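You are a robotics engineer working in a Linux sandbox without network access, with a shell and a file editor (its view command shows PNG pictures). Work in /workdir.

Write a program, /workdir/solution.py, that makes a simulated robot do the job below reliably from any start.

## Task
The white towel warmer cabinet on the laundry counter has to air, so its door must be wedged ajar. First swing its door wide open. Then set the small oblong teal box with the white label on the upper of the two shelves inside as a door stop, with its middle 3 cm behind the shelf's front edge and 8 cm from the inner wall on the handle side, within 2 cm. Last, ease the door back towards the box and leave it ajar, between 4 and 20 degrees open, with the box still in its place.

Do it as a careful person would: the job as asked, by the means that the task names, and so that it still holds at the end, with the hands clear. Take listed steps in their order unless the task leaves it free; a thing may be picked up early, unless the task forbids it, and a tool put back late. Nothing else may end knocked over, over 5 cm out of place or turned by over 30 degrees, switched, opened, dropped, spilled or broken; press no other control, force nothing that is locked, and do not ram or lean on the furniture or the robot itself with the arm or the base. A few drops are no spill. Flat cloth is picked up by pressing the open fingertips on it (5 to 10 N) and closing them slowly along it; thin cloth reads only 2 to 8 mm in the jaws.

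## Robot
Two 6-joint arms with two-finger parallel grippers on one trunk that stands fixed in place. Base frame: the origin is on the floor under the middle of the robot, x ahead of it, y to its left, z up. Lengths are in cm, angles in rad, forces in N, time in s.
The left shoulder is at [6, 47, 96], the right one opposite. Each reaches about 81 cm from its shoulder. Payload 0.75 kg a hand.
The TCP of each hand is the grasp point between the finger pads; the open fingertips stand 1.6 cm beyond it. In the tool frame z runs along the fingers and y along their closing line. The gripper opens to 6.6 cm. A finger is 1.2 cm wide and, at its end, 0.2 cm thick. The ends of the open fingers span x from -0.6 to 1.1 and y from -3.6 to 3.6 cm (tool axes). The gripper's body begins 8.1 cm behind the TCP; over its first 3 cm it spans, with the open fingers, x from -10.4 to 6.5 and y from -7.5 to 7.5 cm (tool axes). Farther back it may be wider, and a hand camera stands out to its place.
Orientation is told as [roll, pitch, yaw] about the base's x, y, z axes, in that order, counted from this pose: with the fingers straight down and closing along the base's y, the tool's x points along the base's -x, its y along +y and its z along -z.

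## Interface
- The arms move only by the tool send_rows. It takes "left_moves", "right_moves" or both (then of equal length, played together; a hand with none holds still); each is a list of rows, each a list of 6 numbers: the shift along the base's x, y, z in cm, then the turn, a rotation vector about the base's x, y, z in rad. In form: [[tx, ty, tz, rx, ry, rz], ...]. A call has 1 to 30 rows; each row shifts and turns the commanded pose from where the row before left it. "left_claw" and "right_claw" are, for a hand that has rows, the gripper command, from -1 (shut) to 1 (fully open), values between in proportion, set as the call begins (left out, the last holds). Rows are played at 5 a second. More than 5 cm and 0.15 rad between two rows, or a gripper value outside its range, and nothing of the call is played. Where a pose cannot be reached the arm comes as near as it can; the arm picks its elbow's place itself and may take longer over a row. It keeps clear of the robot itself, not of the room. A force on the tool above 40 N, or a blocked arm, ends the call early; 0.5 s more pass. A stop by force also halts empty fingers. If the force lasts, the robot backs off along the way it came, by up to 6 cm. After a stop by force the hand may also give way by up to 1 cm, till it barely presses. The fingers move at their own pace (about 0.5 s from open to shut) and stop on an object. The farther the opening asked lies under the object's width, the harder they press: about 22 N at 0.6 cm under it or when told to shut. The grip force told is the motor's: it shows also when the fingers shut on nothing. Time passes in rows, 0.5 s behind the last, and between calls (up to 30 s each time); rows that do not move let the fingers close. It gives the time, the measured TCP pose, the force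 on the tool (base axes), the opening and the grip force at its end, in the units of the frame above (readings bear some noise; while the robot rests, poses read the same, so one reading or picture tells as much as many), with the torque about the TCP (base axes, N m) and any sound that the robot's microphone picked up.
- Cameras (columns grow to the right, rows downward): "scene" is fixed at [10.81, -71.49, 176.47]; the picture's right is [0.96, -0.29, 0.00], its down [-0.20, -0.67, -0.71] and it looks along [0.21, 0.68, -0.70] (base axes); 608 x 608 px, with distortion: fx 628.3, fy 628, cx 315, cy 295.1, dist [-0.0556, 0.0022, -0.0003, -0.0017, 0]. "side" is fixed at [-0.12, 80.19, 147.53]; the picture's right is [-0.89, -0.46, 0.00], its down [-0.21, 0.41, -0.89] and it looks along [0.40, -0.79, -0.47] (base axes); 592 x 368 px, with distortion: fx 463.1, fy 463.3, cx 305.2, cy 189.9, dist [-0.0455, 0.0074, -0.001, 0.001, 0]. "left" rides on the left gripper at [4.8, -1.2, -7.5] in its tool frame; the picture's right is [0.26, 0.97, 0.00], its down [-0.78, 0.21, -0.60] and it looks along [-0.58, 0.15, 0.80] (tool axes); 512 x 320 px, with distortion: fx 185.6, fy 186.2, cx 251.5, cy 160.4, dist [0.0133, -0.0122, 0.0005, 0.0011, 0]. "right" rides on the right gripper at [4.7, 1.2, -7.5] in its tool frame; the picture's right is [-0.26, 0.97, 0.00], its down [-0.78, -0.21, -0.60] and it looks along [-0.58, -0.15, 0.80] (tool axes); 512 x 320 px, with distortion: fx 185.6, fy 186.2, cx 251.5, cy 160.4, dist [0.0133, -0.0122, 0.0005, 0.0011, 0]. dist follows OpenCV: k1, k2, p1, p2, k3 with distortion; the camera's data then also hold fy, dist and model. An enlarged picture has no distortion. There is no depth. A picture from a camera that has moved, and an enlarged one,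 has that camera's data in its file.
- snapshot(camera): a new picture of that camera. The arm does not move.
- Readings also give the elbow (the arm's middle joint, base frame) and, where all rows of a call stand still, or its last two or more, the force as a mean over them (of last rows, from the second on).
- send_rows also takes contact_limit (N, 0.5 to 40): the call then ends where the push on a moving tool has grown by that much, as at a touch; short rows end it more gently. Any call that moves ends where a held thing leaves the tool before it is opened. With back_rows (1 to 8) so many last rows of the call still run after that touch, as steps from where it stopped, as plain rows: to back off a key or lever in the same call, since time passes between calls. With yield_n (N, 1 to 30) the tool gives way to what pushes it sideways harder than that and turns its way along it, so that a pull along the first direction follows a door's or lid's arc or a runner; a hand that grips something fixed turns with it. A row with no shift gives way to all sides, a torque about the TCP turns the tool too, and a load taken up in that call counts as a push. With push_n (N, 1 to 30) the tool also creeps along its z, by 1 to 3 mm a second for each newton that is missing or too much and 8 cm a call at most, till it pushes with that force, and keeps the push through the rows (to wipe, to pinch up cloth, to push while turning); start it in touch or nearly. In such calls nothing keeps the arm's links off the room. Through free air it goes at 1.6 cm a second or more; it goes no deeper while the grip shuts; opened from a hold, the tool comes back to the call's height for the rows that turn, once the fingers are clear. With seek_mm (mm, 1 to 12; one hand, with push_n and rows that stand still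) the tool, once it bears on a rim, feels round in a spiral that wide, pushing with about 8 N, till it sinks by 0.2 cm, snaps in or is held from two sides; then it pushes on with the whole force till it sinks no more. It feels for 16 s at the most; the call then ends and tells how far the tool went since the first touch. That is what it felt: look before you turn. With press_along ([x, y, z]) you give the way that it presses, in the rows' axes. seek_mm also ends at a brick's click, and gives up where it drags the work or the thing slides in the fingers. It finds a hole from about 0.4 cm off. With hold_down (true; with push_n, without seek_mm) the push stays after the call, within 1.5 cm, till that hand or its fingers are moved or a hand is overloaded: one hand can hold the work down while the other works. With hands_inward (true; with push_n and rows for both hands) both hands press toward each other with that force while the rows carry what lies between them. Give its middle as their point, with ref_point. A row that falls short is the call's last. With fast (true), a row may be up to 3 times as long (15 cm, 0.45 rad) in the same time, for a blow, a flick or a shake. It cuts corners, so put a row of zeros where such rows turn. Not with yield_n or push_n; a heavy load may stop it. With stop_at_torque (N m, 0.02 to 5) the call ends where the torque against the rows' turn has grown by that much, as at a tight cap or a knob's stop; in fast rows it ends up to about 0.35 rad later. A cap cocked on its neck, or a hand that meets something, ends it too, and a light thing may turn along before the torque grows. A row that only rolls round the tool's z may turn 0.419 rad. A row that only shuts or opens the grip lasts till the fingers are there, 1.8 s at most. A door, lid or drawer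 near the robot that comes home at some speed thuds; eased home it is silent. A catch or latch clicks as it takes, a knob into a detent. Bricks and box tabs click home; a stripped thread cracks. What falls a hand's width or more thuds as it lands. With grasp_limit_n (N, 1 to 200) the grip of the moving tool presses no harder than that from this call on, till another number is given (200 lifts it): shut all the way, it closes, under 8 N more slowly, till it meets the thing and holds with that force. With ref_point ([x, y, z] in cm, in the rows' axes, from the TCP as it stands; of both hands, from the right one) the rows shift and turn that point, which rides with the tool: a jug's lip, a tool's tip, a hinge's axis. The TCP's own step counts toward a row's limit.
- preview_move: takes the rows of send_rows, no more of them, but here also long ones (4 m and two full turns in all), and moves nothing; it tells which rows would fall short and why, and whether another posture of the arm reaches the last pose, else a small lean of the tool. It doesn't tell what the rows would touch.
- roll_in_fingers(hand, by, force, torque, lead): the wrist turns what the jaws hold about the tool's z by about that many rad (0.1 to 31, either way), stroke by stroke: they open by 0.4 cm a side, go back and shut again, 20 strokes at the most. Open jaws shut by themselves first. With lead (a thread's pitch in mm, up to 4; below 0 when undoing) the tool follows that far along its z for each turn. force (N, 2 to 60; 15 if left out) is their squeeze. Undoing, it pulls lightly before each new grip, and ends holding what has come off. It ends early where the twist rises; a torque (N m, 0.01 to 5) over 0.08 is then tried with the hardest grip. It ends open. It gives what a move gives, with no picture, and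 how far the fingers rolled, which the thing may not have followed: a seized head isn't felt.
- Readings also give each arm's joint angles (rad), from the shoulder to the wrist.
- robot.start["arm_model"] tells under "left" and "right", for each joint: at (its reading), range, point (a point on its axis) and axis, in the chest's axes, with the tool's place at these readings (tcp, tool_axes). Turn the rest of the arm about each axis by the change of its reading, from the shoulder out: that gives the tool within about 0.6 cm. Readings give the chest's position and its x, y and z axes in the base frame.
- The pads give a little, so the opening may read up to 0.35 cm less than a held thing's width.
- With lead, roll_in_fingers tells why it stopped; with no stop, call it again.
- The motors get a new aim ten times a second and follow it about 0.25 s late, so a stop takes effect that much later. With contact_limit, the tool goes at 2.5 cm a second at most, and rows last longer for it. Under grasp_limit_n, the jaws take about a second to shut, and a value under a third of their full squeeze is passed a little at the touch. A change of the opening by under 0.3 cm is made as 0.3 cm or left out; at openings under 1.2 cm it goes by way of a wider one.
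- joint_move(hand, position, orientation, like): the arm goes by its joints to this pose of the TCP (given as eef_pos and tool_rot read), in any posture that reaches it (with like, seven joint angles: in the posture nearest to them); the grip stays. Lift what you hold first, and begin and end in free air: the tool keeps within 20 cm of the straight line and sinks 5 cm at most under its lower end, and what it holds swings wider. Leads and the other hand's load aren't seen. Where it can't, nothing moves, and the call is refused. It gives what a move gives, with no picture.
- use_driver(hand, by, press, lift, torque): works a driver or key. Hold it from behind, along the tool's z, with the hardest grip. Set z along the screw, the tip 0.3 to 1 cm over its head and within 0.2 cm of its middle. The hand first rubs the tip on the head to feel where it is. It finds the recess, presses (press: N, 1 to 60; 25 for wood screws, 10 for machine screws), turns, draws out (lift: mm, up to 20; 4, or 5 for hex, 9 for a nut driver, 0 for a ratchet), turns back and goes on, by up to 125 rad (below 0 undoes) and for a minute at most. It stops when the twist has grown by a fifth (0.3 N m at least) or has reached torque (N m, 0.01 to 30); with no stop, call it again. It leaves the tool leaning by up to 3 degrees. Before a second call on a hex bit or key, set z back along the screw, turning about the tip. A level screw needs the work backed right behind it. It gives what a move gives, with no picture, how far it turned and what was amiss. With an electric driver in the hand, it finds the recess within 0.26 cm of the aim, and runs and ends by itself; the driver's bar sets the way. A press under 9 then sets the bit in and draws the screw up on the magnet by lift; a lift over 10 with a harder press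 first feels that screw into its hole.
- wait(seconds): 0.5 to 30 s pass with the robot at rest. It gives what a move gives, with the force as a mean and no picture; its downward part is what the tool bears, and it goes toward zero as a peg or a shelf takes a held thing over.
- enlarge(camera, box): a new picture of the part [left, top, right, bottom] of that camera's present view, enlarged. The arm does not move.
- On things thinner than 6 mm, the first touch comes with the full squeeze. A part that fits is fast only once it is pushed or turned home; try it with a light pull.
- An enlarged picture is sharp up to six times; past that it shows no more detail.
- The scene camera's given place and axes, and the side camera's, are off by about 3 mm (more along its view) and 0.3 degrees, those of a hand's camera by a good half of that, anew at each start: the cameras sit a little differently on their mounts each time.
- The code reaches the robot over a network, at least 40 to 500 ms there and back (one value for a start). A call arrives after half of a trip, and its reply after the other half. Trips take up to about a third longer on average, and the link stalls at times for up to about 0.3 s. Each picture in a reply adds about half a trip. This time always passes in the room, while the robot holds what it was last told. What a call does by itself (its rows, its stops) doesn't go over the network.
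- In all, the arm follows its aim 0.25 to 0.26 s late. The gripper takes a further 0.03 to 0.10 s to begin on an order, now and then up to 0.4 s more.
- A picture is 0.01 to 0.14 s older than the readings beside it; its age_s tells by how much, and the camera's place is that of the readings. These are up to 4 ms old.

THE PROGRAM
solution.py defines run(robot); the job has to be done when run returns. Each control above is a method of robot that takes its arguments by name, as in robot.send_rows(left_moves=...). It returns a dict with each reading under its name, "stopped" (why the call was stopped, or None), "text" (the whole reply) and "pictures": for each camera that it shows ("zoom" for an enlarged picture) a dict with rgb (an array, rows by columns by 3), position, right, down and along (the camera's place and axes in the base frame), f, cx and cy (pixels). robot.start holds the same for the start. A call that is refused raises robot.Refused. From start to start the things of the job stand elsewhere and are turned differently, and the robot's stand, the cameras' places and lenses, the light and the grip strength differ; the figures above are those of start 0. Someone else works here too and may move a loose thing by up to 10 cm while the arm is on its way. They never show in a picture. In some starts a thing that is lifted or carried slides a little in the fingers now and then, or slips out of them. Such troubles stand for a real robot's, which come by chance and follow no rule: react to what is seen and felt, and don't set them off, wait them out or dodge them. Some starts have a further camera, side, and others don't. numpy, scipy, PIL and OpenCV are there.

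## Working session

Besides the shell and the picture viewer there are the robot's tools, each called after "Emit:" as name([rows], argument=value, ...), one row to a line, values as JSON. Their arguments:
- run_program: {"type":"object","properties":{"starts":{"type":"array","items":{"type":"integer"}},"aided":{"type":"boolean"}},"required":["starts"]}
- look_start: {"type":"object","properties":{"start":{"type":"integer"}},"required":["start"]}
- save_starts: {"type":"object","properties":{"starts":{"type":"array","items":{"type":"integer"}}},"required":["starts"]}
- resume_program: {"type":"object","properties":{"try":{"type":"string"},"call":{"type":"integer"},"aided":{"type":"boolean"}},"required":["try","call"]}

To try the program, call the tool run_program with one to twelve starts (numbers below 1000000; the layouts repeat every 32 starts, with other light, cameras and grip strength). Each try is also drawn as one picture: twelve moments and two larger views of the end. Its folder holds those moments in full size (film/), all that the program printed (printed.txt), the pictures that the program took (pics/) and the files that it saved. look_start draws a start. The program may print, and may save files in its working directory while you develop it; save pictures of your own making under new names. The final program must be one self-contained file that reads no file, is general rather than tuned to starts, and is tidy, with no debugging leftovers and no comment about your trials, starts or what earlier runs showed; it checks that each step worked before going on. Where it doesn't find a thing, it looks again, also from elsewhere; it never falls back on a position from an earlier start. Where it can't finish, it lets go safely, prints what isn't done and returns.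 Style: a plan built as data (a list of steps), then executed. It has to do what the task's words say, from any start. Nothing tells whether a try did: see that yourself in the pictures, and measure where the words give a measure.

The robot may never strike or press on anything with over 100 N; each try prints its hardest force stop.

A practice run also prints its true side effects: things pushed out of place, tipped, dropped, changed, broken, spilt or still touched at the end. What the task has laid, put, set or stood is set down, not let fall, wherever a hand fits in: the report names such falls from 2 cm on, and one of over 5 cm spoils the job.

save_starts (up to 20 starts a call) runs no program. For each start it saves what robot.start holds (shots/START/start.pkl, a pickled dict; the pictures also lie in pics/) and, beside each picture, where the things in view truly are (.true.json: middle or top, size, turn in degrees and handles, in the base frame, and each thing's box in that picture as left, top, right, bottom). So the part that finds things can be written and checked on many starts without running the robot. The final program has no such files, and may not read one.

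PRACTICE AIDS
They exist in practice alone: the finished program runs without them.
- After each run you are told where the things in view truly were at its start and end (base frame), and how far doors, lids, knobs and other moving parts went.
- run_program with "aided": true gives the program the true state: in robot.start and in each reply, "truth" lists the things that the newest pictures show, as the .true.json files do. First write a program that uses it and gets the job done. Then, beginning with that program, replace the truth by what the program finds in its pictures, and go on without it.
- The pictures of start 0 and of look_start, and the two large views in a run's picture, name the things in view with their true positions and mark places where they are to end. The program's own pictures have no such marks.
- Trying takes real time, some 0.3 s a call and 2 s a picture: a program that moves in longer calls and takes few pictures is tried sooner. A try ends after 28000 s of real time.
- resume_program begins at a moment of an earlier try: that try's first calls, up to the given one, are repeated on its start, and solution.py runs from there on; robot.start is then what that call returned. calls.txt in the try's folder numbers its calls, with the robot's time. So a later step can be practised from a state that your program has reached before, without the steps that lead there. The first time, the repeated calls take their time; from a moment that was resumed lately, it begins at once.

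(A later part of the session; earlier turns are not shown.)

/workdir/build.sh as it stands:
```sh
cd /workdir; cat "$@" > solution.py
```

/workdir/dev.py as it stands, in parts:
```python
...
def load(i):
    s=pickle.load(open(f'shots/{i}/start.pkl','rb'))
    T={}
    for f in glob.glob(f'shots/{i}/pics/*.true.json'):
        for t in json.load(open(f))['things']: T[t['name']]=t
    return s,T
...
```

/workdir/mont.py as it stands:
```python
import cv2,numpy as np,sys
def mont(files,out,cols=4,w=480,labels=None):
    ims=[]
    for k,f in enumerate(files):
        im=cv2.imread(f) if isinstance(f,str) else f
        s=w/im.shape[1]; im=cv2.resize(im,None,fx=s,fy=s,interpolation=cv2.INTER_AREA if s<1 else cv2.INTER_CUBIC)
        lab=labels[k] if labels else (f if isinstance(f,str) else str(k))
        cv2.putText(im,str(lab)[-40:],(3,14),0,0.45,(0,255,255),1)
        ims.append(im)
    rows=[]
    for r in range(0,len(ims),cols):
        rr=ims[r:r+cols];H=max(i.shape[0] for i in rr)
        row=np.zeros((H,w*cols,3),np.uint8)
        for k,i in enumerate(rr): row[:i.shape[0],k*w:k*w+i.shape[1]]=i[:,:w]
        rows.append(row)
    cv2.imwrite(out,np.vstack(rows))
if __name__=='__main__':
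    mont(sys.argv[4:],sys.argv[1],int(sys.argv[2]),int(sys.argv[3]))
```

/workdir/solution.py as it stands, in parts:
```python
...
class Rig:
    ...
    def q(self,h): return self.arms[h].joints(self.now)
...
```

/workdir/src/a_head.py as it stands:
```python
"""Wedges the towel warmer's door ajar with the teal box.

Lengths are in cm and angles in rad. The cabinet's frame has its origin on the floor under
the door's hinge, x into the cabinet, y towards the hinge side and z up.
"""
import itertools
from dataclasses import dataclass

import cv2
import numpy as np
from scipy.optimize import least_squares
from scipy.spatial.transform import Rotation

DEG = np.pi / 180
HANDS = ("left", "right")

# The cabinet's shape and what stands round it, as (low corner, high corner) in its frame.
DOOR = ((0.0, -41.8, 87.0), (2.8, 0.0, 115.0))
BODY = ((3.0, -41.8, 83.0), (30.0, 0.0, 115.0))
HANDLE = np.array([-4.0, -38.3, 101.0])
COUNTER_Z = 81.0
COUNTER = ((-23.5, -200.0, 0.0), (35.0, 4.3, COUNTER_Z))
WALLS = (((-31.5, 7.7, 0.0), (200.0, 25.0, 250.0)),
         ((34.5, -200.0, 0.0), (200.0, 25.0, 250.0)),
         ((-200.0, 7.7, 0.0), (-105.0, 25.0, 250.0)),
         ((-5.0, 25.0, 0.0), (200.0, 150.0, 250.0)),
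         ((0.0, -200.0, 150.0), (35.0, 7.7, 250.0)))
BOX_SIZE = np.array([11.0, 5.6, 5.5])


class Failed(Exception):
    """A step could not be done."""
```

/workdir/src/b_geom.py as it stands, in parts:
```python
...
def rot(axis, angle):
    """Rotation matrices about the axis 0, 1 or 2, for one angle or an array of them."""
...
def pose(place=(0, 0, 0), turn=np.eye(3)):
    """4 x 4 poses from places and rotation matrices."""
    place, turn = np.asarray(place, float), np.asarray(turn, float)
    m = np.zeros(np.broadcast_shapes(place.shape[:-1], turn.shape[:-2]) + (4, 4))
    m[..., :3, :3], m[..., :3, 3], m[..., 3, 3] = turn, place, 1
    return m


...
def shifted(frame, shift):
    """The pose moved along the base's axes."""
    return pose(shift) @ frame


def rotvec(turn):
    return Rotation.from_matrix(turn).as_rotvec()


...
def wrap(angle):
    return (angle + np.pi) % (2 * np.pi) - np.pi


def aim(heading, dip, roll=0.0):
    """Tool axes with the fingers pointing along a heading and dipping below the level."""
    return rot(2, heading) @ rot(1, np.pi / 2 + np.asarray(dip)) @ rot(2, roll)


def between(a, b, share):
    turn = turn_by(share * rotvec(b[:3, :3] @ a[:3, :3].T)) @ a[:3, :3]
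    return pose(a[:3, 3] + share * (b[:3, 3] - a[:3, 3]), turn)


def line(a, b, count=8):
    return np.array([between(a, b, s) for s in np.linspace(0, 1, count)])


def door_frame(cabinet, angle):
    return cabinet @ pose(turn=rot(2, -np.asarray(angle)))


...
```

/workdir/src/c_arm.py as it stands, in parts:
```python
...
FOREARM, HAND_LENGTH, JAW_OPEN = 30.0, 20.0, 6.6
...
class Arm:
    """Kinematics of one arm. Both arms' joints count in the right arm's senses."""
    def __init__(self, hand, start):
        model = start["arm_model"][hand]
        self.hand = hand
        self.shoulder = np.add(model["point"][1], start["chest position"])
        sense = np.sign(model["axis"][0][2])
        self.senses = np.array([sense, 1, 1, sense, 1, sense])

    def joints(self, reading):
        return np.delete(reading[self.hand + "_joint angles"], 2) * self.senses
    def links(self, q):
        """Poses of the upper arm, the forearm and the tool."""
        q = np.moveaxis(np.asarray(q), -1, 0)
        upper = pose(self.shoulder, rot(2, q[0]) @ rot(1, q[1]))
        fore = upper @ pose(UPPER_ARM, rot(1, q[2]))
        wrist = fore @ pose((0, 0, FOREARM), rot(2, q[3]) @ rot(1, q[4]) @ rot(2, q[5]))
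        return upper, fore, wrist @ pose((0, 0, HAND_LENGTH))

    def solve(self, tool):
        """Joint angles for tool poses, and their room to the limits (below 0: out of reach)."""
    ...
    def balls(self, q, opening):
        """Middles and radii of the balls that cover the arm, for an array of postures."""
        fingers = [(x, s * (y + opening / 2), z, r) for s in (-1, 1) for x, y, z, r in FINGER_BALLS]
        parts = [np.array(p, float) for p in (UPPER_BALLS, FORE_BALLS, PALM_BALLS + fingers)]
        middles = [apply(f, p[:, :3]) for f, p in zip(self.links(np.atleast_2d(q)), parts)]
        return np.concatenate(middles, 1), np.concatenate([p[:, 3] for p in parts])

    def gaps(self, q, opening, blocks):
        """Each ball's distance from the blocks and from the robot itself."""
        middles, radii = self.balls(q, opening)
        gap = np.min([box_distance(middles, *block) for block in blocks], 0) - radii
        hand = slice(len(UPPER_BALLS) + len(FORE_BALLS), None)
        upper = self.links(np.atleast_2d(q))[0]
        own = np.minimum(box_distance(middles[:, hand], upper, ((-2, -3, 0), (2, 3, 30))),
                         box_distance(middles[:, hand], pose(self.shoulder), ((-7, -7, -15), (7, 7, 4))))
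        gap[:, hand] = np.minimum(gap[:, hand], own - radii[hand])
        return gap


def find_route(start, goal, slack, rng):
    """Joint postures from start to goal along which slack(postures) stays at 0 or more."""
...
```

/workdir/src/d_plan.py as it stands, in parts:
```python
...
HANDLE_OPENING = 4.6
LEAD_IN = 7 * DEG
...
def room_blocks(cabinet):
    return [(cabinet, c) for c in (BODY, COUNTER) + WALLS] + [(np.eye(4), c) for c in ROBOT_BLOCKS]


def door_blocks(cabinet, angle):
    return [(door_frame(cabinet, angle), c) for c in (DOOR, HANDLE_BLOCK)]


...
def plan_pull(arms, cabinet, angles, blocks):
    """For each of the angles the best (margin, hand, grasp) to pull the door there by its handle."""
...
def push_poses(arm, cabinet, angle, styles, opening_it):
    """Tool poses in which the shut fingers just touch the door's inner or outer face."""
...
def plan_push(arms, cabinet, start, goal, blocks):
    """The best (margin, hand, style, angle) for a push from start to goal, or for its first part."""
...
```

```bash
cd /workdir && python3 - <<'E'
s=open('src/c_arm.py').read()
s=s.replace("""        self.senses = np.array([sense, 1, 1, sense, 1, sense])
""","""        self.senses = np.array([sense, 1, 1, sense, 1, sense])
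        self.load = []
""")
s=s.replace("PALM_BALLS + fingers)]","PALM_BALLS + self.load + fingers)]")
s=s.replace('''    def gaps(self''','''    def blocks(self, q):
        """The arm as an obstacle to the other one."""
        return list(zip(self.links(q), (((-3, -6, 0), (9, 6, 33)), ((-3, -5, 0), (3, 5, 33)),
                                        ((-11, -8, -20), (6.5, 8, 1.6)))))

    def gaps(self''')
open('src/c_arm.py','w').write(s)
E
cat > src/f_rig.py <<'E'
# ---------------------------------------------------------------- moving the arms

class Rig:
    """The robot's controls in terms of poses, with the newest readings."""

    def __init__(self, robot):
        self.robot, self.reading = robot, robot.start
        self.arms = {hand: Arm(hand, robot.start) for hand in HANDS}
        self.cameras = [c for c in robot.start["pictures"] if c not in HANDS]
        self.rng = np.random.default_rng(0)

    def tool(self, hand):
        roll, pitch, yaw = self.reading[hand + "_tool_rot"]
        return pose(self.reading[hand + "_eef_pos"], rot(2, yaw) @ rot(1, pitch) @ rot(0, roll) @ rot(1, np.pi))

    def joints(self, hand):
        return self.arms[hand].joints(self.reading)

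    def opening(self, hand):
        return self.reading[hand + "_grip_width"]

    def other_arm(self, hand):
        other = HANDS[1 - HANDS.index(hand)]
        return self.arms[other].blocks(self.joints(other))

    def send(self, hand, rows, **settings):
        """Plays the rows; tells whether they ran without a stop."""
        for first in range(0, len(rows), 30):
            self.reading = self.robot.send_rows(**{hand + "_moves": rows[first:first + 30]}, **settings)
            if self.reading["stopped"]:
                print("stopped:", self.reading["stopped"])
                return False
        return True

    def grip(self, hand, opening, **settings):
        claw = float(np.clip(2 * opening / JAW_OPEN - 1, -1, 1))
        self.send(hand, [[0.0] * 6] * 4, **{hand + "_claw": claw}, **settings)
        return self.opening(hand)

    def follow(self, hand, tools, step=2.5, **settings):
        """Moves through the poses by step cm a row; tells whether the hand got to the last."""
        tools = [self.tool(hand), *tools]
        postures = self.arms[hand].solve(np.array(tools))[0]
        costs = [max(np.linalg.norm(b[:3, 3] - a[:3, 3]) / step,
                     np.linalg.norm(rotvec(b[:3, :3] @ a[:3, :3].T)) / (0.04 * step),
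                     np.abs(wrap(change)).max() / 0.16, 1e-6)
                 for a, b, change in zip(tools, tools[1:], np.diff(postures, axis=0))]
        along = np.r_[0, np.cumsum(costs)]
        rows, last = [], tools[0]
        for at in np.linspace(0, along[-1], int(along[-1]) + 2)[1:]:
            i = min(np.searchsorted(along, at, "right"), len(costs)) - 1
            here = between(tools[i], tools[i + 1], (at - along[i]) / costs[i])
            rows.append(np.r_[here[:3, 3] - last[:3, 3], rotvec(here[:3, :3] @ last[:3, :3].T)].tolist())
            last = here
        return self.send(hand, rows, **settings) and self.miss(hand, tools[-1]) < 3.0

    def miss(self, hand, target):
        """How far the hand is from a pose, with a turn of 10 degrees counted as about 2 cm."""
        tool = self.tool(hand)
        return max(np.linalg.norm(tool[:3, 3] - target[:3, 3]),
                   12 * np.linalg.norm(rotvec(tool[:3, :3] @ target[:3, :3].T)))

    def settle(self, hand, target, within=0.25):
        """Takes out what the soft joints have left between the hand and the pose."""
        for _ in range(4):
            if self.miss(hand, target) < within or not self.follow(hand, [target], 1.0):
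                break
        return self.miss(hand, target) < 1.0

    def travel(self, hand, target, blocks, step=2.5):
        """Moves through free air, round the blocks; tells whether the hand got there."""
        arm, blocks = self.arms[hand], blocks + self.other_arm(hand)
        for _ in range(3):
            ends = np.array([self.joints(hand), arm.solve(target)[0]])
            opening = self.opening(hand)
            end_gaps, end_room = arm.gaps(ends, opening, blocks), np.minimum(arm.room(ends), 0)

            def slack(q):
                far = np.linalg.norm(q[:, None] - ends, axis=-1)
                needed = np.minimum((end_gaps - 0.4 + 5 * np.maximum(far - 0.1, 0)[..., None]).min(1), 4.0)
                room = np.minimum((end_room - 0.02 + 0.3 * far).min(1), 0)
                return np.minimum((arm.gaps(q, opening, blocks) - needed).min(1), arm.room(q) - room)

            way = line(self.tool(hand), target, 40)
            postures = arm.solve(way)[0]
            jumps = np.abs(np.diff(np.vstack([ends[0], postures]), axis=0)).max()
            if jumps > 0.25 or slack(postures).min() < 0:
                route = find_route(*ends, slack, self.rng)
                if route is None:
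                    return False
                way = arm.links(np.vstack([np.linspace(a, b, int(np.abs(b - a).max() / 0.03) + 2)[1:]
                                           for a, b in zip(route, route[1:])]))[2]
            if self.follow(hand, way, step):
                return True
        return False

    def picture(self, camera):
        return self.robot.snapshot(camera=camera)["pictures"][camera]


E
cat > src/x_exp.py <<'E'
import pickle
class Spy:
    Refused=Exception
    def __init__(s,r): s.r=r; s.start=r.start; s.log=[]; s.last=r.start; s.truth={t['name']:t for t in r.start.get('truth',[])}
    def __getattr__(s,n):
        def f(**k):
            o=getattr(s.r,n)(**k)
            for t in o.get('truth',[]): s.truth[t['name']]=t
            if 'time_s' in o: s.last=o
            if n=='send_rows':
                h='left' if 'left_moves' in k else 'right'
                ex=[l for l in o['text'].split('\n') if not l.startswith(('left','right','chest','time'))]
                print('  t%.1f'%o['time_s'],h,len(k[h+'_moves']),o[h+'_eef_pos'],'F',o[h+'_wrist_force'],'w',o[h+'_grip_width'],o[h+'_gripper_force'],np.round(np.delete(o[h+'_joint angles'],2),2),ex or '')
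            return o
        return f
def run(robot):
    robot=Spy(robot);g=Rig(robot)
    piv=np.array(robot.truth['towel warmer door']['pivot']);piv[2]=0;cab=pose(piv)
    log=[]
    def look(tag,*cams):
        pics={c:g.picture(c) for c in cams}
        T=robot.truth;print(tag,'angle',T['towel warmer door']['now'],'box',T['slide box']['centre'],T['slide box']['yaw'],T['slide box']['tilt'])
        log.append(dict(tag=tag,pics=pics,truth=dict(T),reading={k:v for k,v in g.reading.items() if k!='pictures'}))
        pickle.dump(log,open('log.pkl','wb'))
        return T['towel warmer door']['now']*DEG
    bl=room_blocks(cab)+[(cab,((-23,-200,0),(35,4,87)))]
    A=np.arange(0,66,5)*DEG
    P=plan_pull(g.arms,cab,A,bl);k=max(k for k in range(len(A)) if P[k][0]>2.9);m,h,gp=P[k]
    print('pull',A[k]/DEG,m,h)
    G=cab@gp
    g.grip(h,HANDLE_OPENING)
    print(g.travel(h,G@pose((0,0,-12)),bl+door_blocks(cab,0)));look('far',h,'scene')
    g.follow(h,[G@pose((0,0,-6))],1.5);g.settle(h,G@pose((0,0,-6)));look('near',h)
    g.follow(h,[G],1.0);g.settle(h,G);look('at',h)
    g.grip(h,0)
    print(g.follow(h,door_frame(cab,np.linspace(0,8*DEG,10)[1:])@gp,0.6));look('pop',h,'scene')
    print(g.follow(h,door_frame(cab,np.linspace(8*DEG,A[k],20)[1:])@gp,1.3));look('pulled','scene')
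    g.grip(h,HANDLE_OPENING);g.follow(h,[g.tool(h)@pose((0,0,-7))],1.2);a=look('released',h,'scene','side')
    def push(a,goal):
        for _ in range(4):
            if abs(a-goal)<3*DEG: break
            m,h,st,e=plan_push(g.arms,cab,a,goal,bl);print(' push %.0f->%.0f'%(a/DEG,e/DEG),round(m,1),h,st[:3],st[3:]/DEG)
            op=goal>a;lead=-LEAD_IN if op else LEAD_IN
            pp=lambda x:push_poses(g.arms[h],cab,x,st[None],op)[0]
            g.grip(h,0)
            if not g.travel(h,pp(a+lead),bl+door_blocks(cab,a)): print('travel failed');return a
            look('before push',h,'scene')
            print(g.follow(h,[pp(x) for x in np.linspace(a+lead,e,25)[1:]],1.0));g.settle(h,pp(e),0.4);look('pushed','scene')
            g.follow(h,[pp(x) for x in np.linspace(e,e+lead,4)[1:]],1.5);g.grip(h,6.6);a=look('after push',h,'scene','side')
            if abs(a-goal)>3*DEG:
                sh=g.arms[h].shoulder;g.travel(h,pose(sh+[10,-12 if h=='left' else 0,25],aim(-50*DEG if h=='left' else 0,70*DEG)),bl+door_blocks(cab,a))
        return a
    a=push(a,96*DEG)
    B=pose(robot.truth['slide box']['centre'])
    gb=pose((-2.5,0,0.3),aim(0,30*DEG))
    goal=cab@pose((6.2,-31,103.55))
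    bl0=room_blocks(cab)+door_blocks(cab,a)
    print(g.travel(h,cab@pose((-16,-30,108),aim(0,35*DEG)),bl+door_blocks(cab,a)));look('inside',h,'scene','side')
    print(g.travel(h,shifted(goal@gb,(-11,0,2)),bl+door_blocks(cab,a)));look('inside2',h)
    print(g.travel(h,B@pose((-1,0,0),aim(0,55*DEG))@pose((0,0,-14)),bl0));look('box high',h,'scene')
    G=B@gb
    for d in (10,6,0):
        g.follow(h,[G@pose((0,0,-d))],1.2);g.settle(h,G@pose((0,0,-d)));look('box %d'%d,h)
    g.grip(h,0);look('gripped',h)
    g.follow(h,[shifted(G,(0,0,3))],1.0);look('lifted',h,'scene')
    print(g.travel(h,shifted(goal@gb,(-12,0,2)),bl0,1.8));g.settle(h,shifted(goal@gb,(-12,0,2)));look('front',h,'scene','side')
    g.follow(h,[shifted(goal@gb,(0,0,1.5))],1.2);g.settle(h,shifted(goal@gb,(0,0,1.5)));look('over',h,'scene')
    g.follow(h,[shifted(goal@gb,(0,0,-0.3))],0.5);g.settle(h,goal@gb);look('down',h)
    g.grip(h,6.6);look('open',h)
    g.follow(h,[g.tool(h)@pose((0,0,-9))],1.0);look('back',h,'scene')
    g.travel(h,cab@pose((-18,-32,112),aim(0,35*DEG)),bl+door_blocks(cab,a));look('check',h,'scene','side')
    a=push(a,11*DEG)
    print(robot.truth)
E
sh build.sh src/a_head.py src/b_geom.py src/c_arm.py src/d_plan.py src/f_rig.py src/x_exp.py
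```

```text
(no output)
```

Emit:
run_program(starts=[26,0], aided=true)

```text
start 26: the program ran to its end; ended at 151 s after 104 calls; force stops 4, the hardest at 40 N; side effects: none; picture: runs/005_start26/film.png
truly, at the start (base frame, cm): towel warmer door middle [61.3, -1.1, 100.9], turned to 0.0 degrees (shut 0.0, open 110.0); slide box middle [43.2, -25.0, 83.7], turned -90.0 degrees; towel warmer switch middle [61.4, -16.0, 84.4], turned to -7.0 degrees (shut -7.0, open 7.0)
truly, at the end (base frame, cm): towel warmer door middle [56.9, -0.9, 100.9], turned to 12.0 degrees (shut 0.0, open 110.0); slide box middle [49.0, -27.8, 83.7], turned -90.0 degrees; top towel warmer shelf top [75.8, -1.0, 100.8], turned -90.0 degrees; towel warmer switch middle [61.4, -16.0, 84.4], turned to -7.0 degrees (shut -7.0, open 7.0); dish cloth middle [77.1, -1.2, 115.1], its own corners [[67.7, 8.7, 115.1], [67.1, -10.1, 115.1], [86.0, -10.7, 115.2], [86.5, 8.0, 115.2]], 100% lying open; wrapped soap middle [58.7, -47.0, 82.4], turned -180.0 degrees
truly, parts that move: towel warmer door turns from 0 (shut) to 110 (open) degrees: 0 at the start, 0 to 97.3 on the way, 12 at the end; towel warmer switch turns from -7 (shut) to 7 (open) degrees: -7 at the start, -7 to -7 on the way, -7 at the end; cleaning top drawer slides from 0 (shut) to 360 (open) mm: 0 at the start, 0 to 0 on the way, 0 at the end
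9.0, -27.8, 83.7] -90.0 0
  t145.3 right 24 [50.71, -18.07, 110.91] F [-14.0, -17.4, -3.5] w 0.0 22.6 [ 0.94  0.62  0.98 -1.3   1.69  1.62] ['stops so far: 4, the hardest at 40 N']
True
  t146.3 right 1 [51.11, -18.04, 111.38] F [-14.2, -19.6, -5.6] w 0.0 22.3 [ 0.94  0.63  0.94 -1.3   1.69  1.61] ['stops so far: 4, the hardest at 40 N']
pushed angle 12.0 box [49.0, -27.8, 83.7] -90.0 0
  t148.1 right 4 [46.92, -16.52, 110.21] F [12.7, 20.9, 0.3] w 0.0 22.3 [ 1.02  0.54  1.15 -1.31  1.69  1.7 ] ['stops so far: 4, the hardest at 40 N']
  t150.0 right 4 [46.88, -16.55, 110.27] F [8.3, 12.1, -1.2] w 6.56 0.1 [ 1.02  0.54  1.15 -1.3   1.69  1.7 ] ['stops so far: 4, the hardest at 40 N']
after push angle 12.0 box [49.0, -27.8, 83.7] -90.0 0
{'towel warmer door': {'name': 'towel warmer door', 'centre': [56.9, -0.9, 100.9], 'handles': [[48.0, -16.8, 101.0]], 'moves': 'turns', 'axis': [0.0, 0.0, -1.0], 'pivot': [59.9, 19.8, 98.0], 'now': 12.0, 'shut_open': [0.0, 110.0]}, 'slide box': {'name': 'slide box', 'centre': [49.0, -27.8, 83.7], 'size': [5.6, 11.0, 5.5], 'yaw': -90.0, 'tilt': 0, 'foot_top_z': [81.0, 86.5]}, 'towel warmer switch': {'name': 'towel warmer switch', 'centre': [61.4, -16.0, 84.4], 'handles': [[61.1, -15.5, 84.4]], 'moves': 'turns', 'axis': [0.0, 0.0, -1.0], 'pivot': [61.5, -16.0, 84.4], 'now': -7.0, 'shut_open': [-7.0, 7.0]}, 'dish cloth': {'name': 'dish cloth', 'centre': [77.1, -1.2, 115.1], 'corners': [[86.0, -10.7, 115.2], [86.5, 8.0, 115.2], [67.7, 8.7, 115.1], [67.1, -10.1, 115.1]], 'top_z': 115.4, 'own_corners': [[67.7, 8.7, 115.1], [67.1, -10.1, 115.1], [86.0, -10.7, 115.2], [86.5, 8.0, 115.2]], 'lies_open': 1.0}, 'wrapped soap': {'name': 'wrapped soap', 'centre': [58.7, -47.0, 82.4], 'size': [8.5, 5.5, 2.8], 'yaw': -180.0, 'tilt': 0, 'foot_top_z': [81.0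, 83.8]}, 'cleaning top drawer': {'name': 'cleaning top drawer', 'centre': [55.4, -14.5, 66.4], 'handles': [[34.9, -14.5, 68.3]], 'moves': 'slides', 'axis': [-1.0, 0.0, 0.0], 'now': 0.0, 'shut_open': [0.0, 36.0]}, 'towel warmer plug': {'name': 'towel warmer plug', 'centre': [93.8, -29.0, 101.0], 'size': [3.6, 4.0, 4.3], 'yaw': -90.0, 'tilt': 90, 'foot_top_z': [99.0, 103.0]}, 'towel warmer cord': {'name': 'towel warmer cord', 'centre': [91.4, -27.6, 88.0], 'corners': [[91.4, -28.8, 85.2], [92.7, -29.0, 96.6], [89.4, -22.3, 84.0], [89.4, -22.3, 84.0]], 'top_z': 98.0}, 'top towel warmer shelf': {'name': 'top towel warmer shelf', 'top': [75.8, -1.0, 100.8], 'size': [34.0, 21.6], 'yaw': -90.0}}

start 0: the program ran to its end; ended at 147 s after 98 calls; force stops 1, the hardest at 48 N; side effects: none; picture: runs/005_start0/film.png
truly, at the start (base frame, cm): towel warmer door middle [61.3, 23.9, 100.9], turned to 0.0 degrees (shut 0.0, open 110.0); slide box middle [44.0, -0.8, 83.7], turned -90.0 degrees
truly, at the end (base frame, cm): towel warmer door middle [57.5, 24.0, 100.9], turned to 10.5 degrees (shut 0.0, open 110.0); slide box middle [45.5, 4.0, 83.7], turned -89.0 degrees; towel warmer switch middle [61.4, 9.0, 84.4], turned to -7.0 degrees (shut -7.0, open 7.0); dish cloth middle [77.1, 23.8, 115.1], its own corners [[67.7, 33.7, 115.1], [67.1, 14.9, 115.1], [86.0, 14.3, 115.2], [86.5, 33.0, 115.2]], 100% lying open; wrapped soap middle [60.0, -22.0, 82.4], turned -180.0 degrees; cleaning top drawer middle [55.4, 10.5, 66.4], slid to 0.0 (shut 0.0, open 36.0)
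truly, parts that move: towel warmer door turns from 0 (shut) to 110 (open) degrees: 0 at the start, 0 to 97.7 on the way, 10.5 at the end; towel warmer switch turns from -7 (shut) to 7 (open) degrees: -7 at the start, -7 to -7 on the way, -7 at the end; cleaning top drawer slides from 0 (shut) to 360 (open) mm: 0 at the start, 0 to 0 on the way, 0 at the end
.65  0.54 -0.29  1.42  0.47] ['stops so far: 1, the hardest at 48 N']
  t141.3 left 1 [51.54, 6.83, 111.95] F [-18.2, 19.4, -13.6] w 0.0 16.2 [ 0.82  0.65  0.5  -0.29  1.44  0.47] ['stops so far: 1, the hardest at 48 N']
  t142.2 left 1 [51.65, 6.75, 111.75] F [4.4, -6.1, 6.9] w 0.0 15.8 [ 0.82  0.66  0.51 -0.29  1.43  0.47] ['stops so far: 1, the hardest at 48 N']
pushed angle 10.7 box [45.5, 4.0, 83.7] -89.0 0
  t144.2 left 4 [47.36, 7.84, 109.66] F [17.0, -18.0, 8.2] w 0.0 16.2 [ 0.84  0.41  0.98 -0.26  1.23  0.48] ['stops so far: 1, the hardest at 48 N']
  t146.2 left 4 [47.25, 7.82, 109.58] F [15.8, -17.8, 8.3] w 6.59 0.1 [ 0.84  0.41  0.99 -0.26  1.23  0.48] ['stops so far: 1, the hardest at 48 N']
after push angle 10.5 box [45.5, 4.0, 83.7] -89.0 0
{'towel warmer door': {'name': 'towel warmer door', 'centre': [57.5, 24.0, 100.9], 'handles': [[49.0, 7.9, 101.0]], 'moves': 'turns', 'axis': [0.0, 0.0, -1.0], 'pivot': [59.9, 44.8, 98.0], 'now': 10.5, 'shut_open': [0.0, 110.0]}, 'slide box': {'name': 'slide box', 'centre': [45.5, 4.0, 83.7], 'size': [5.6, 11.0, 5.5], 'yaw': -89.0, 'tilt': 0, 'foot_top_z': [81.0, 86.5]}, 'towel warmer switch': {'name': 'towel warmer switch', 'centre': [61.4, 9.0, 84.4], 'handles': [[61.1, 9.5, 84.4]], 'moves': 'turns', 'axis': [0.0, 0.0, -1.0], 'pivot': [61.5, 9.0, 84.4], 'now': -7.0, 'shut_open': [-7.0, 7.0]}, 'dish cloth': {'name': 'dish cloth', 'centre': [77.1, 23.8, 115.1], 'corners':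 [[86.0, 14.3, 115.2], [86.5, 33.0, 115.2], [67.7, 33.7, 115.1], [67.1, 14.9, 115.1]], 'top_z': 115.4, 'own_corners': [[67.7, 33.7, 115.1], [67.1, 14.9, 115.1], [86.0, 14.3, 115.2], [86.5, 33.0, 115.2]], 'lies_open': 1.0}, 'wrapped soap': {'name': 'wrapped soap', 'centre': [60.0, -22.0, 82.4], 'size': [8.5, 5.5, 2.8], 'yaw': -180.0, 'tilt': 0, 'foot_top_z': [81.0, 83.8]}, 'cleaning top drawer': {'name': 'cleaning top drawer', 'centre': [55.4, 10.5, 66.4], 'handles': [[34.9, 10.5, 68.3]], 'moves': 'slides', 'axis': [-1.0, 0.0, 0.0], 'now': 0.0, 'shut_open': [0.0, 36.0]}, 'towel warmer plug': {'name': 'towel warmer plug', 'centre': [93.8, -4.0, 101.0], 'size': [3.6, 4.0, 4.3], 'yaw': -90.0, 'tilt': 90, 'foot_top_z': [99.0, 103.0]}, 'towel warmer cord': {'name': 'towel warmer cord', 'centre': [91.4, -2.6, 88.0], 'corners': [[91.4, -3.8, 85.2], [92.7, -4.0, 96.6], [89.4, 2.7, 84.0], [89.4, 2.7, 84.0]], 'top_z': 98.0}, 'top towel warmer shelf': {'name': 'top towel warmer shelf', 'top': [75.8, 24.0, 100.8], 'size': [34.0, 21.6], 'yaw': -90.0}}
```

```bash
cd /workdir && cat > pr.sh <<'E'
sed -e "s/\['stops so far[^']*'\]//" -e 's/  */ /g' "$1/printed.txt" | grep -v "^{" | cut -c1-${2:-200}
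E
sh pr.sh runs/005_start26 | sed -n 1,200p | grep -v "right 1 \|left 1 " | cut -c1-170; echo; sh pr.sh runs/005_start0 | grep -v "^ t"
```

```text
pull 50.0 2.9141110568365773 right
 t1.8 right 4 [29.92, -19.09, 116.41] F [0.6, 0.7, 0.2] w 4.61 0.1 [0.86 0.11 1.08 0. 1.96 0.86] 
 t4.9 right 11 [47.86, -23.18, 108.58] F [4.6, 4.5, 4.7] w 4.61 0.1 [ 0.51 -0.08 1.82 0.05 0.55 -0.06] 
True
far angle 0.0 box [43.2, -25.0, 83.7] -90.0 0
 t7.2 right 5 [51.79, -21.29, 104.79] F [-11.9, -7.9, -1.7] w 4.61 0.1 [ 0.51 0.08 1.76 0.03 0.44 -0.04] 
near angle 0.0 box [43.2, -25.0, 83.7] -90.0 0
 t10.3 right 6 [56.09, -18.55, 100.81] F [-13.1, -8.2, -1.2] w 4.61 0.0 [ 0.52 0.28 1.61 0.01 0.39 -0.01] 
at angle 0.0 box [43.2, -25.0, 83.7] -90.0 0
 t12.4 right 4 [56.69, -19.3, 100.87] F [-10.3, -10.7, 0.3] w 0.86 32.3 [ 0.5 0.28 1.61 0. 0.38 -0.01] 
 t15.3 right 11 [51.82, -18.62, 100.65] F [10.1, -8.3, 3.9] w 0.86 31.7 [ 0.63 0.18 1.76 -0.56 0.42 0.69] 
True
pop angle 7.7 box [43.2, -25.0, 83.7] -90.0 0
 t18.7 right 23 [40.74, -14.2, 100.37] F [3.6, 7.9, 4.1] w 0.83 31.8 [ 1.01 0.12 1.84 -0.94 0.84 1.43] ['stops so far: 1, the hardest at 40 N', 'stopped in row 11 (right 
stopped: stopped in row 11 (right hand): the force on the tool passed its limit at 40 N (the readings are from after the stop); the commanded pose is now the measured one
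False
pulled angle 25.7 box [43.2, -25.0, 83.7] -90.0 0
 t21.1 right 4 [40.71, -14.21, 100.33] F [-1.5, -1.0, -1.0] w 4.64 0.1 [ 1.01 0.12 1.84 -0.94 0.84 1.43] 
 t23.1 right 6 [35.51, -14.17, 104.3] F [7.6, 11.3, -2.6] w 4.64 0.1 [ 1.14 0. 1.86 -0.89 1. 1.4 ] 
released angle 25.7 box [43.2, -25.0, 83.7] -90.0 0
 push 26->96 3.3 right [ 39. 111.5 0.6] [25. 35. 0.]
 t27.8 right 4 [35.33, -14.3, 104.22] F [1.6, 1.8, -6.6] w 0.0 25.4 [ 1.14 -0. 1.86 -0.88 1. 1.39] 
 t33.9 right 25 [51.36, -18.78, 112.77] F [2.5, 0.0, 6.4] w 0.0 25.0 [ 0.24 0.55 0.84 0.98 1.64 -1.35] 
before push angle 25.7 box [43.2, -25.0, 83.7] -90.0 0
 t41.2 right 30 [27.84, -2.37, 110.37] F [-3.4, -5.8, -4.9] w 0.0 24.9 [ 0.92 -0. 1.71 0.76 0.75 -1. ] 
 t46.8 right 24 [20.94, 19.81, 110.88] F [-4.0, -28.1, -11.9] w 0.0 25.1 [ 1.38 0.65 0.72 -0.14 0.83 0.16] 
True
pushed angle 97.2 box [43.2, -25.0, 83.7] -90.0 0
 t49.6 right 4 [20.94, 15.75, 109.32] F [4.4, 25.2, 5.9] w 0.0 24.7 [ 1.34 0.46 1.08 -0.03 0.68 0.04] 
 t51.7 right 4 [20.91, 15.67, 109.33] F [3.0, 13.1, -0.8] w 6.56 0.1 [ 1.34 0.45 1.09 -0.02 0.68 0.04] 
after push angle 97.3 box [43.2, -25.0, 83.7] -90.0 0
 t56.1 right 14 [43.55, -10.78, 110.19] F [-8.2, -15.2, -5.9] w 6.56 0.0 [ 1.05 0.21 1.47 -0.97 1.08 1.35] 
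True
inside angle 97.3 box [43.2, -25.0, 83.7] -90.0 0
 t58.7 right 5 [52.57, -11.32, 105.81] F [-11.7, -13.5, -2.2] w 6.56 0.1 [ 0.88 0.39 1.38 -1.04 0.89 1.38] 
True
inside2 angle 97.3 box [43.2, -25.0, 83.7] -90.0 0
 t62.2 right 11 [34.7, -24.82, 95.09] F [8.6, 10.7, -2.7] w 6.56 0.1 [ 0.92 -0.12 2.22 -0.71 0.79 1.37] 
True
box high angle 97.3 box [43.2, -25.0, 83.7] -90.0 0
 t65.6 right 10 [31.92, -25.05, 89.91] F [1.4, 1.1, 6.8] w 6.56 0.1 [ 1.19 0.06 2.54 -1.62 0.93 2.54] 
box 10 angle 97.3 box [43.2, -25.0, 83.7] -90.0 0
 t69.3 right 4 [35.39, -24.79, 87.09] F [-4.1, -3.4, 5.8] w 6.56 0.3 [ 1.07 0.21 2.48 -1.78 0.89 2.63] 
box 6 angle 97.3 box [49.0, -27.8, 83.7] -90.0 0
 t72.4 right 6 [40.7, -25.17, 83.99] F [-6.2, -6.1, 5.7] w 6.56 0.0 [ 0.9 0.37 2.37 -1.99 0.84 2.72] 
box 0 angle 97.3 box [49.0, -27.8, 83.7] -90.0 0
 t74.7 right 4 [40.78, -25.14, 83.84] F [-6.2, -4.9, 3.0] w 0.0 25.0 [ 0.9 0.38 2.37 -1.99 0.84 2.72] 
gripped angle 97.3 box [49.0, -27.8, 83.7] -90.0 0
 t76.6 right 4 [40.63, -25.12, 85.81] F [2.8, 4.8, -10.9] w 0.0 25.0 [ 0.9 0.3 2.37 -1.9 0.8 2.6 ] 
lifted angle 97.3 box [49.0, -27.8, 83.7] -90.0 0
 t81.2 right 15 [51.67, -10.85, 106.49] F [-11.8, -13.1, -4.3] w 0.0 24.6 [ 0.9 0.36 1.4 -1.06 0.88 1.41] 
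True
front angle 97.3 box [49.0, -27.8, 83.7] -90.0 0
 t86.7 right 10 [63.32, -11.19, 105.15] F [-20.0, -17.5, -5.4] w 0.0 24.6 [ 0.73 0.69 0.88 -0.86 0.87 1.06] 
over angle 97.3 box [49.0, -27.8, 83.7] -90.0 0
 t89.9 right 4 [63.81, -11.18, 104.06] F [2.3, 3.0, 7.0] w 0.0 25.2 [ 0.72 0.7 0.9 -0.88 0.83 1.09] 
down angle 97.3 box [49.0, -27.8, 83.7] -90.0 0
 t93.1 right 4 [63.65, -11.4, 103.49] F [-15.3, -14.5, -2.3] w 6.59 0.0 [ 0.72 0.7 0.91 -0.88 0.84 1.1 ] 
open angle 97.3 box [49.0, -27.8, 83.7] -90.0 0
 t95.9 right 9 [56.34, -10.95, 105.92] F [16.5, 16.2, 1.3] w 6.59 0.0 [ 0.83 0.5 1.18 -0.94 0.91 1.21] 
back angle 97.3 box [49.0, -27.8, 83.7] -90.0 0
 t98.7 right 7 [41.87, -11.8, 113.29] F [10.6, 15.9, 4.0] w 6.59 0.1 [ 1.07 0.14 1.44 -0.92 1.16 1.28] 
check angle 97.3 box [49.0, -27.8, 83.7] -90.0 0
 push 97->24 3.2 left [ 39. 111.5 0. ] [25. 15. 0.]
 t103.7 left 4 [28.57, 55.14, 116.07] F [2.5, 0.6, 4.3] w 0.0 25.0 [-0.35 -0.33 1.57 -0. 1.91 -0.35] 
 t109.8 left 23 [22.73, 31.74, 111.89] F [5.1, 1.4, 6.2] w 0.0 24.9 [ 1.71 -1. 2.58 -1.31 1.33 1.53] 
before push angle 97.3 box [49.0, -27.8, 83.7] -90.0 0
 t117.2 left 30 [24.44, 3.05, 110.61] F [-3.6, 13.0, -3.7] w 0.0 24.8 [ 1.44 -0.09 2.02 -1.58 0.69 1.79] 
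 t120.6 left 26 [31.04, -6.52, 110.34] F [4.1, -12.2, 3.1] w 0.0 0.0 [ 1.34 0.27 1.56 -1.45 0.64 1.61] ['stops so far: 2, the hardest at 40 N', 'stopped in row 14 (left h
stopped: stopped in row 14 (left hand): the force on the tool passed its limit at 40 N (the readings are from after the stop); the commanded pose is now the measured one
False
 t122.3 left 15 [32.57, -8.34, 110.09] F [3.7, -14.6, 2.1] w 0.0 0.0 [ 1.31 0.35 1.44 -1.38 0.64 1.52] ['stops so far: 3, the hardest at 40 N', 'stopped in row 5 (left ha
stopped: stopped in row 5 (left hand): the force on the tool passed its limit at 40 N (the readings are from after the stop); the commanded pose is now the measured one
pushed angle 41.5 box [49.0, -27.8, 83.7] -90.0 0
 t124.2 left 10 [33.83, -9.71, 109.66] F [3.7, -18.3, 3.5] w 0.0 0.0 [ 1.3 0.41 1.34 -1.31 0.64 1.45] ['stops so far: 4, the hardest at 40 N', 'stopped in row 4 (left han
stopped: stopped in row 4 (left hand): the force on the tool passed its limit at 40 N (the readings are from after the stop); the commanded pose is now the measured one
 t126.1 left 4 [34.0, -9.53, 109.67] F [3.2, -7.8, 1.8] w 6.59 0.0 [ 1.29 0.41 1.35 -1.31 0.64 1.45] 
after push angle 38.8 box [49.0, -27.8, 83.7] -90.0 0
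 t133.2 left 25 [15.96, 34.87, 123.06] F [2.8, -6.1, 9.6] w 6.59 0.1 [ 0.87 -0.7 1.59 0.01 1.88 0.01] 
 push 39->11 3.5 right [ 39. 111.5 0. ] [-75. 15. 0.]
 t135.9 right 4 [46.66, -17.94, 114.32] F [0.7, -0.3, -0.1] w 0.0 22.1 [ 0.93 0.14 1.45 -0.99 1.18 1.21] 
 t139.2 right 12 [30.85, -6.53, 112.3] F [-0.5, -10.2, -0.6] w 0.0 22.5 [ 1.43 0.4 1.31 -1.3 1.7 1.75] 
before push angle 41.4 box [49.0, -27.8, 83.7] -90.0 0
 t145.3 right 24 [50.71, -18.07, 110.91] F [-14.0, -17.4, -3.5] w 0.0 22.6 [ 0.94 0.62 0.98 -1.3 1.69 1.62] 
True
pushed angle 12.0 box [49.0, -27.8, 83.7] -90.0 0
 t148.1 right 4 [46.92, -16.52, 110.21] F [12.7, 20.9, 0.3] w 0.0 22.3 [ 1.02 0.54 1.15 -1.31 1.69 1.7 ] 
 t150.0 right 4 [46.88, -16.55, 110.27] F [8.3, 12.1, -1.2] w 6.56 0.1 [ 1.02 0.54 1.15 -1.3 1.69 1.7 ] 
after push angle 12.0 box [49.0, -27.8, 83.7] -90.0 0

pull 65.0 3.1806254603975073 left
True
far angle 0.0 box [44.0, -0.8, 83.7] -90.0 0
near angle 0.0 box [44.0, -0.8, 83.7] -90.0 0
at angle 0.0 box [44.0, -0.8, 83.7] -90.0 0
True
pop angle 6.8 box [44.0, -0.8, 83.7] -90.0 0
True
pulled angle 63.9 box [44.0, -0.8, 83.7] -90.0 0
released angle 74.0 box [44.0, -0.8, 83.7] -90.0 0
 push 74->96 3.4 left [ 39. 111.5 0.6] [ 50. 90. -90.]
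stopped: stopped in row 1 (left hand): the force on the tool passed its limit at 48 N (the readings are from after the stop); the commanded pose is now the measured one
before push angle 75.7 box [44.0, -0.8, 83.7] -90.0 0
True
pushed angle 97.7 box [44.0, -0.8, 83.7] -90.0 0
after push angle 97.7 box [44.0, -0.8, 83.7] -90.0 0
True
inside angle 97.7 box [44.0, -0.8, 83.7] -90.0 0
True
inside2 angle 97.7 box [44.0, -0.8, 83.7] -90.0 0
True
box high angle 97.7 box [44.0, -0.8, 83.7] -90.0 0
box 10 angle 97.7 box [44.0, -0.8, 83.7] -90.0 0
box 6 angle 97.7 box [44.0, -0.8, 83.7] -90.0 0
box 0 angle 97.7 box [44.1, -0.8, 83.7] -90.0 0
gripped angle 97.7 box [44.1, -2.0, 83.7] -89.0 0
lifted angle 97.7 box [43.8, -1.6, 83.7] -89.0 0
True
front angle 97.7 box [45.5, 4.0, 83.7] -89.0 0
over angle 97.7 box [45.5, 4.0, 83.7] -89.0 0
down angle 97.7 box [45.5, 4.0, 83.7] -89.0 0
open angle 97.7 box [45.5, 4.0, 83.7] -89.0 0
back angle 97.7 box [45.5, 4.0, 83.7] -89.0 0
check angle 97.7 box [45.5, 4.0, 83.7] -89.0 0
 push 98->11 2.2 left [ 39. 111.5 0.6] [ 0. 55. 0.]
before push angle 97.7 box [45.5, 4.0, 83.7] -89.0 0
True
pushed angle 10.7 box [45.5, 4.0, 83.7] -89.0 0
after push angle 10.5 box [45.5, 4.0, 83.7] -89.0 0
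```

View /workdir/runs/005_start26/film.png

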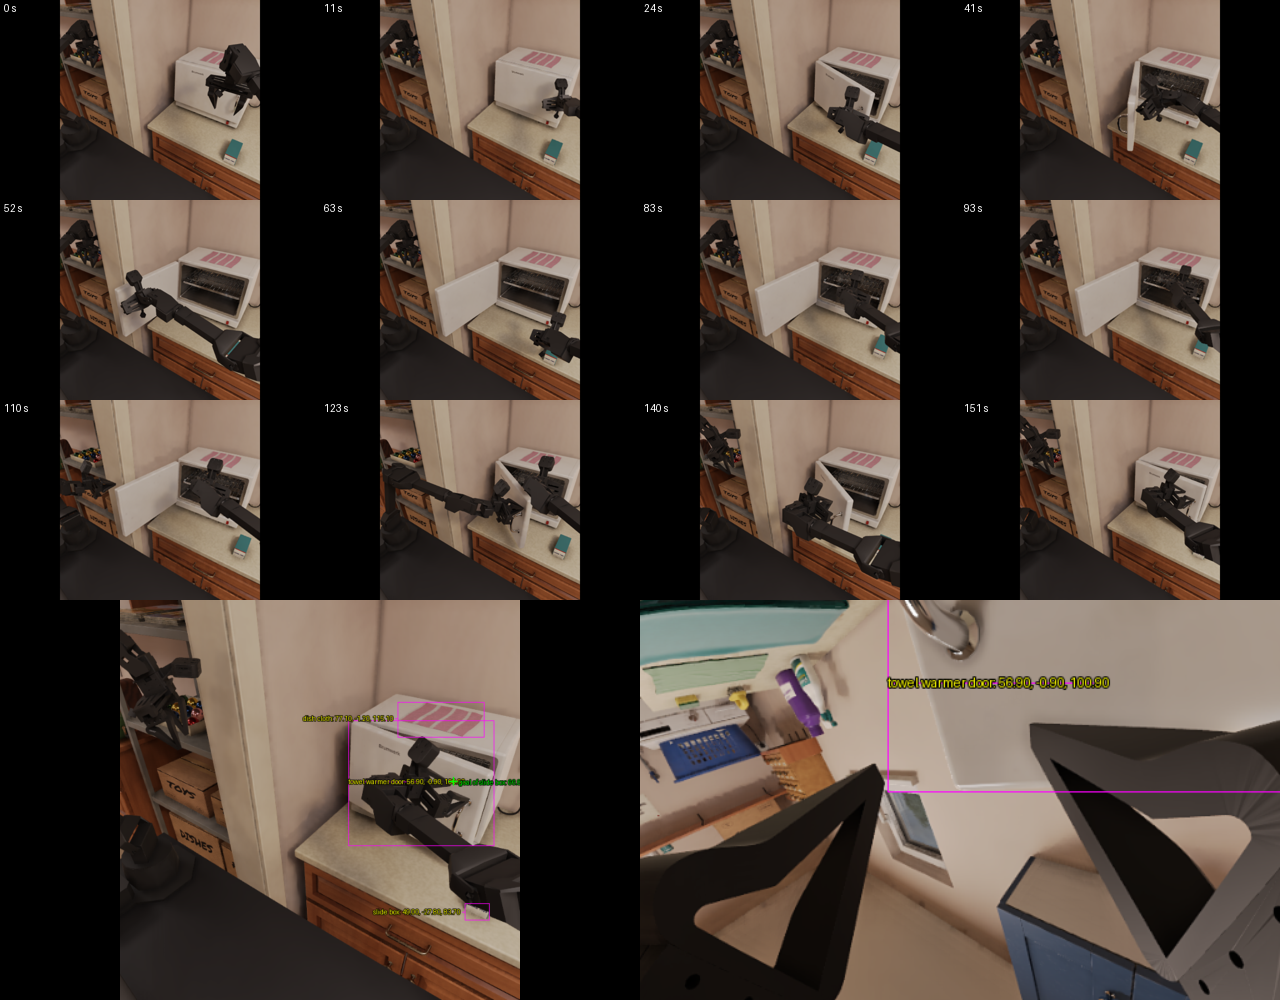

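```bash
cd /workdir && sh pr.sh runs/005_start0 | sed -n 1,24p | cut -c1-150;  sh pr.sh runs/005_start0 | sed -n '/box high/,/^front/p' | cut -c1-150; cat > showlog.py <<'E'
import pickle,sys,cv2
from mont import mont
L=pickle.load(open(sys.argv[1]+'/log.pkl','rb'));cams=sys.argv[2].split(',');tags=sys.argv[5].split(',') if len(sys.argv)>5 else None
ims=[];lab=[]
for k,e in enumerate(L):
    for c,p in e['pics'].items():
        if (c in cams or ('hand' in cams and c in('left','right'))) and (not tags or e['tag'] in tags): ims.append(p['rgb'][:,:,::-1].copy());lab.append(f"{k} {e['tag']} {c}")
mont(ims,'v/a.png',int(sys.argv[3]),int(sys.argv[4]),lab)
E
python3 showlog.py runs/005_start0 hand 4 480; python3 -c "
import cv2
im=cv2.imread('runs/005_start0/film.png');cv2.imwrite('v/b.png',im[600:])"
```

```text
pull 65.0 3.1806254603975073 left
 t1.9 left 4 [27.95, 21.8, 116.4] F [2.1, -2.5, 4.1] w 4.61 0.0 [ 0.86 -0.02 1.24 0. 1.93 0.85] 
 t4.8 left 11 [47.4, 6.83, 108.99] F [-11.1, 16.7, -6.9] w 4.61 0.0 [ 0.97 0.47 0.99 -0.65 1.26 1.03] 
True
far angle 0.0 box [44.0, -0.8, 83.7] -90.0 0
 t7.3 left 4 [51.65, 6.18, 105.35] F [-9.8, 11.9, -1.9] w 4.61 0.0 [ 0.91 0.59 0.93 -0.66 1.16 1.03] 
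 t8.3 left 1 [51.97, 6.38, 105.2] F [4.1, -6.8, 6.6] w 4.61 0.0 [ 0.91 0.59 0.93 -0.66 1.15 1.03] 
near angle 0.0 box [44.0, -0.8, 83.7] -90.0 0
 t10.6 left 6 [56.0, 6.84, 100.93] F [-17.1, 18.2, -5.1] w 4.61 0.0 [ 0.84 0.7 0.87 -0.64 1.08 1.01] 
 t11.6 left 1 [56.27, 6.57, 101.03] F [-17.5, 20.5, -6.0] w 4.61 0.2 [ 0.84 0.72 0.84 -0.64 1.09 1. ] 
at angle 0.0 box [44.0, -0.8, 83.7] -90.0 0
 t13.8 left 4 [56.72, 7.39, 101.0] F [-0.1, 0.7, 7.8] w 0.91 22.1 [ 0.83 0.72 0.83 -0.64 1.1 1. ] 
 t16.8 left 11 [52.13, 8.26, 101.09] F [14.0, -4.2, 8.1] w 0.91 22.5 [ 0.86 0.49 1.23 -0.67 0.9 1.03] 
True
pop angle 6.8 box [44.0, -0.8, 83.7] -90.0 0
 t24.3 left 30 [24.45, 29.88, 102.34] F [33.4, -0.9, 9.7] w 1.06 22.1 [ 0.39 -0.8 2.53 0.64 0.83 -0.99] 
 t25.3 left 1 [24.02, 31.02, 102.46] F [36.1, -1.0, 14.4] w 1.06 22.1 [ 0.28 -0.82 2.54 0.7 0.93 -1.13] 
True
pulled angle 63.9 box [44.0, -0.8, 83.7] -90.0 0
 t27.4 left 4 [22.42, 30.31, 101.86] F [11.6, -3.8, 6.2] w 4.7 3.0 [ 0.31 -0.83 2.56 0.72 0.97 -1.15] 
 t30.0 left 6 [20.84, 35.53, 105.66] F [27.0, -1.8, -16.0] w 5.01 9.6 [-0.14 -0.92 2.45 0.74 1.43 -1.33] 
released angle 74.0 box [44.0, -0.8, 83.7] -90.0 0
 push 74->96 3.4 left [ 39. 111.5 0.6] [ 50. 90. -90.]
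 t33.1 left 4 [21.18, 35.76, 105.72] F [0.9, 5.2, 1.1] w 4.45 1.1 [-0.14 -0.92 2.45 0.74 1.41 -1.33] ['stops so far: 1, the hardest at 48 N', 'stopped
box high angle 97.7 box [44.0, -0.8, 83.7] -90.0 0
 t70.3 left 9 [32.86, -1.02, 89.41] F [1.6, -2.6, 4.2] w 6.59 0.1 [ 1.37 0.68 1.46 -1.2 1.13 2.01] 
 t71.4 left 1 [32.9, -0.78, 88.98] F [0.4, -1.0, 4.6] w 6.59 0.0 [ 1.37 0.69 1.46 -1.21 1.14 2.02] 
box 10 angle 97.7 box [44.0, -0.8, 83.7] -90.0 0
 t73.4 left 4 [35.98, -0.5, 86.62] F [-4.9, 13.6, 5.2] w 6.59 0.1 [ 1.31 0.75 1.43 -1.24 1.1 2.02] 
 t74.4 left 1 [36.31, -0.7, 86.49] F [-3.8, 9.1, 1.3] w 6.59 0.0 [ 1.3 0.76 1.43 -1.24 1.08 2.01] 
 t75.3 left 1 [36.33, -0.73, 86.52] F [-3.4, 7.4, -0.8] w 6.59 0.1 [ 1.3 0.76 1.42 -1.24 1.08 2.02] 
 t76.3 left 1 [36.32, -0.78, 86.6] F [-0.8, 5.4, -3.9] w 6.59 0.1 [ 1.3 0.75 1.42 -1.24 1.08 2.01] 
 t77.3 left 1 [36.43, -0.79, 86.95] F [-1.0, 5.5, -3.8] w 6.59 0.0 [ 1.3 0.75 1.41 -1.24 1.09 2.01] 
box 6 angle 97.7 box [44.0, -0.8, 83.7] -90.0 0
 t79.5 left 5 [41.51, -1.32, 86.98] F [-5.3, 12.9, 11.2] w 6.59 0.0 [ 1.21 0.8 1.33 -1.3 1.01 1.99] 
 t81.2 left 4 [42.05, -1.72, 86.85] F [-4.8, 13.3, 24.4] w 6.59 0.1 [ 1.21 0.83 1.31 -1.32 1.01 1.98] 
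box 0 angle 97.7 box [44.1, -0.8, 83.7] -90.0 0
 t83.7 left 4 [42.27, -1.62, 86.88] F [-1.3, 3.4, 23.5] w 0.0 17.4 [ 1.2 0.83 1.3 -1.33 1.01 2.01] 
gripped angle 97.7 box [44.1, -2.0, 83.7] -89.0 0
 t85.3 left 2 [41.88, -1.2, 86.92] F [10.1, -17.0, 19.2] w 0.0 17.5 [ 1.2 0.81 1.31 -1.27 1.01 1.95] 
lifted angle 97.7 box [43.8, -1.6, 83.7] -89.0 0
 t90.0 left 15 [50.44, 14.79, 99.79] F [5.2, -7.2, -3.5] w 0.0 17.7 [ 0.87 0.35 1.59 -1.05 0.86 1.44] 
 t91.6 left 4 [51.74, 13.58, 105.43] F [1.0, -0.9, -6.3] w 0.0 17.6 [ 0.86 0.31 1.5 -1.06 0.85 1.41] 
True
 t92.6 left 1 [51.75, 13.67, 106.37] F [11.1, -15.4, 1.0] w 0.0 17.5 [ 0.86 0.3 1.5 -1.08 0.84 1.41] 
 t93.7 left 1 [51.63, 13.9, 106.04] F [12.6, -12.1, 0.4] w 0.0 17.4 [ 0.86 0.29 1.52 -1.08 0.84 1.43] 
front angle 97.7 box [45.5, 4.0, 83.7] -89.0 0
```

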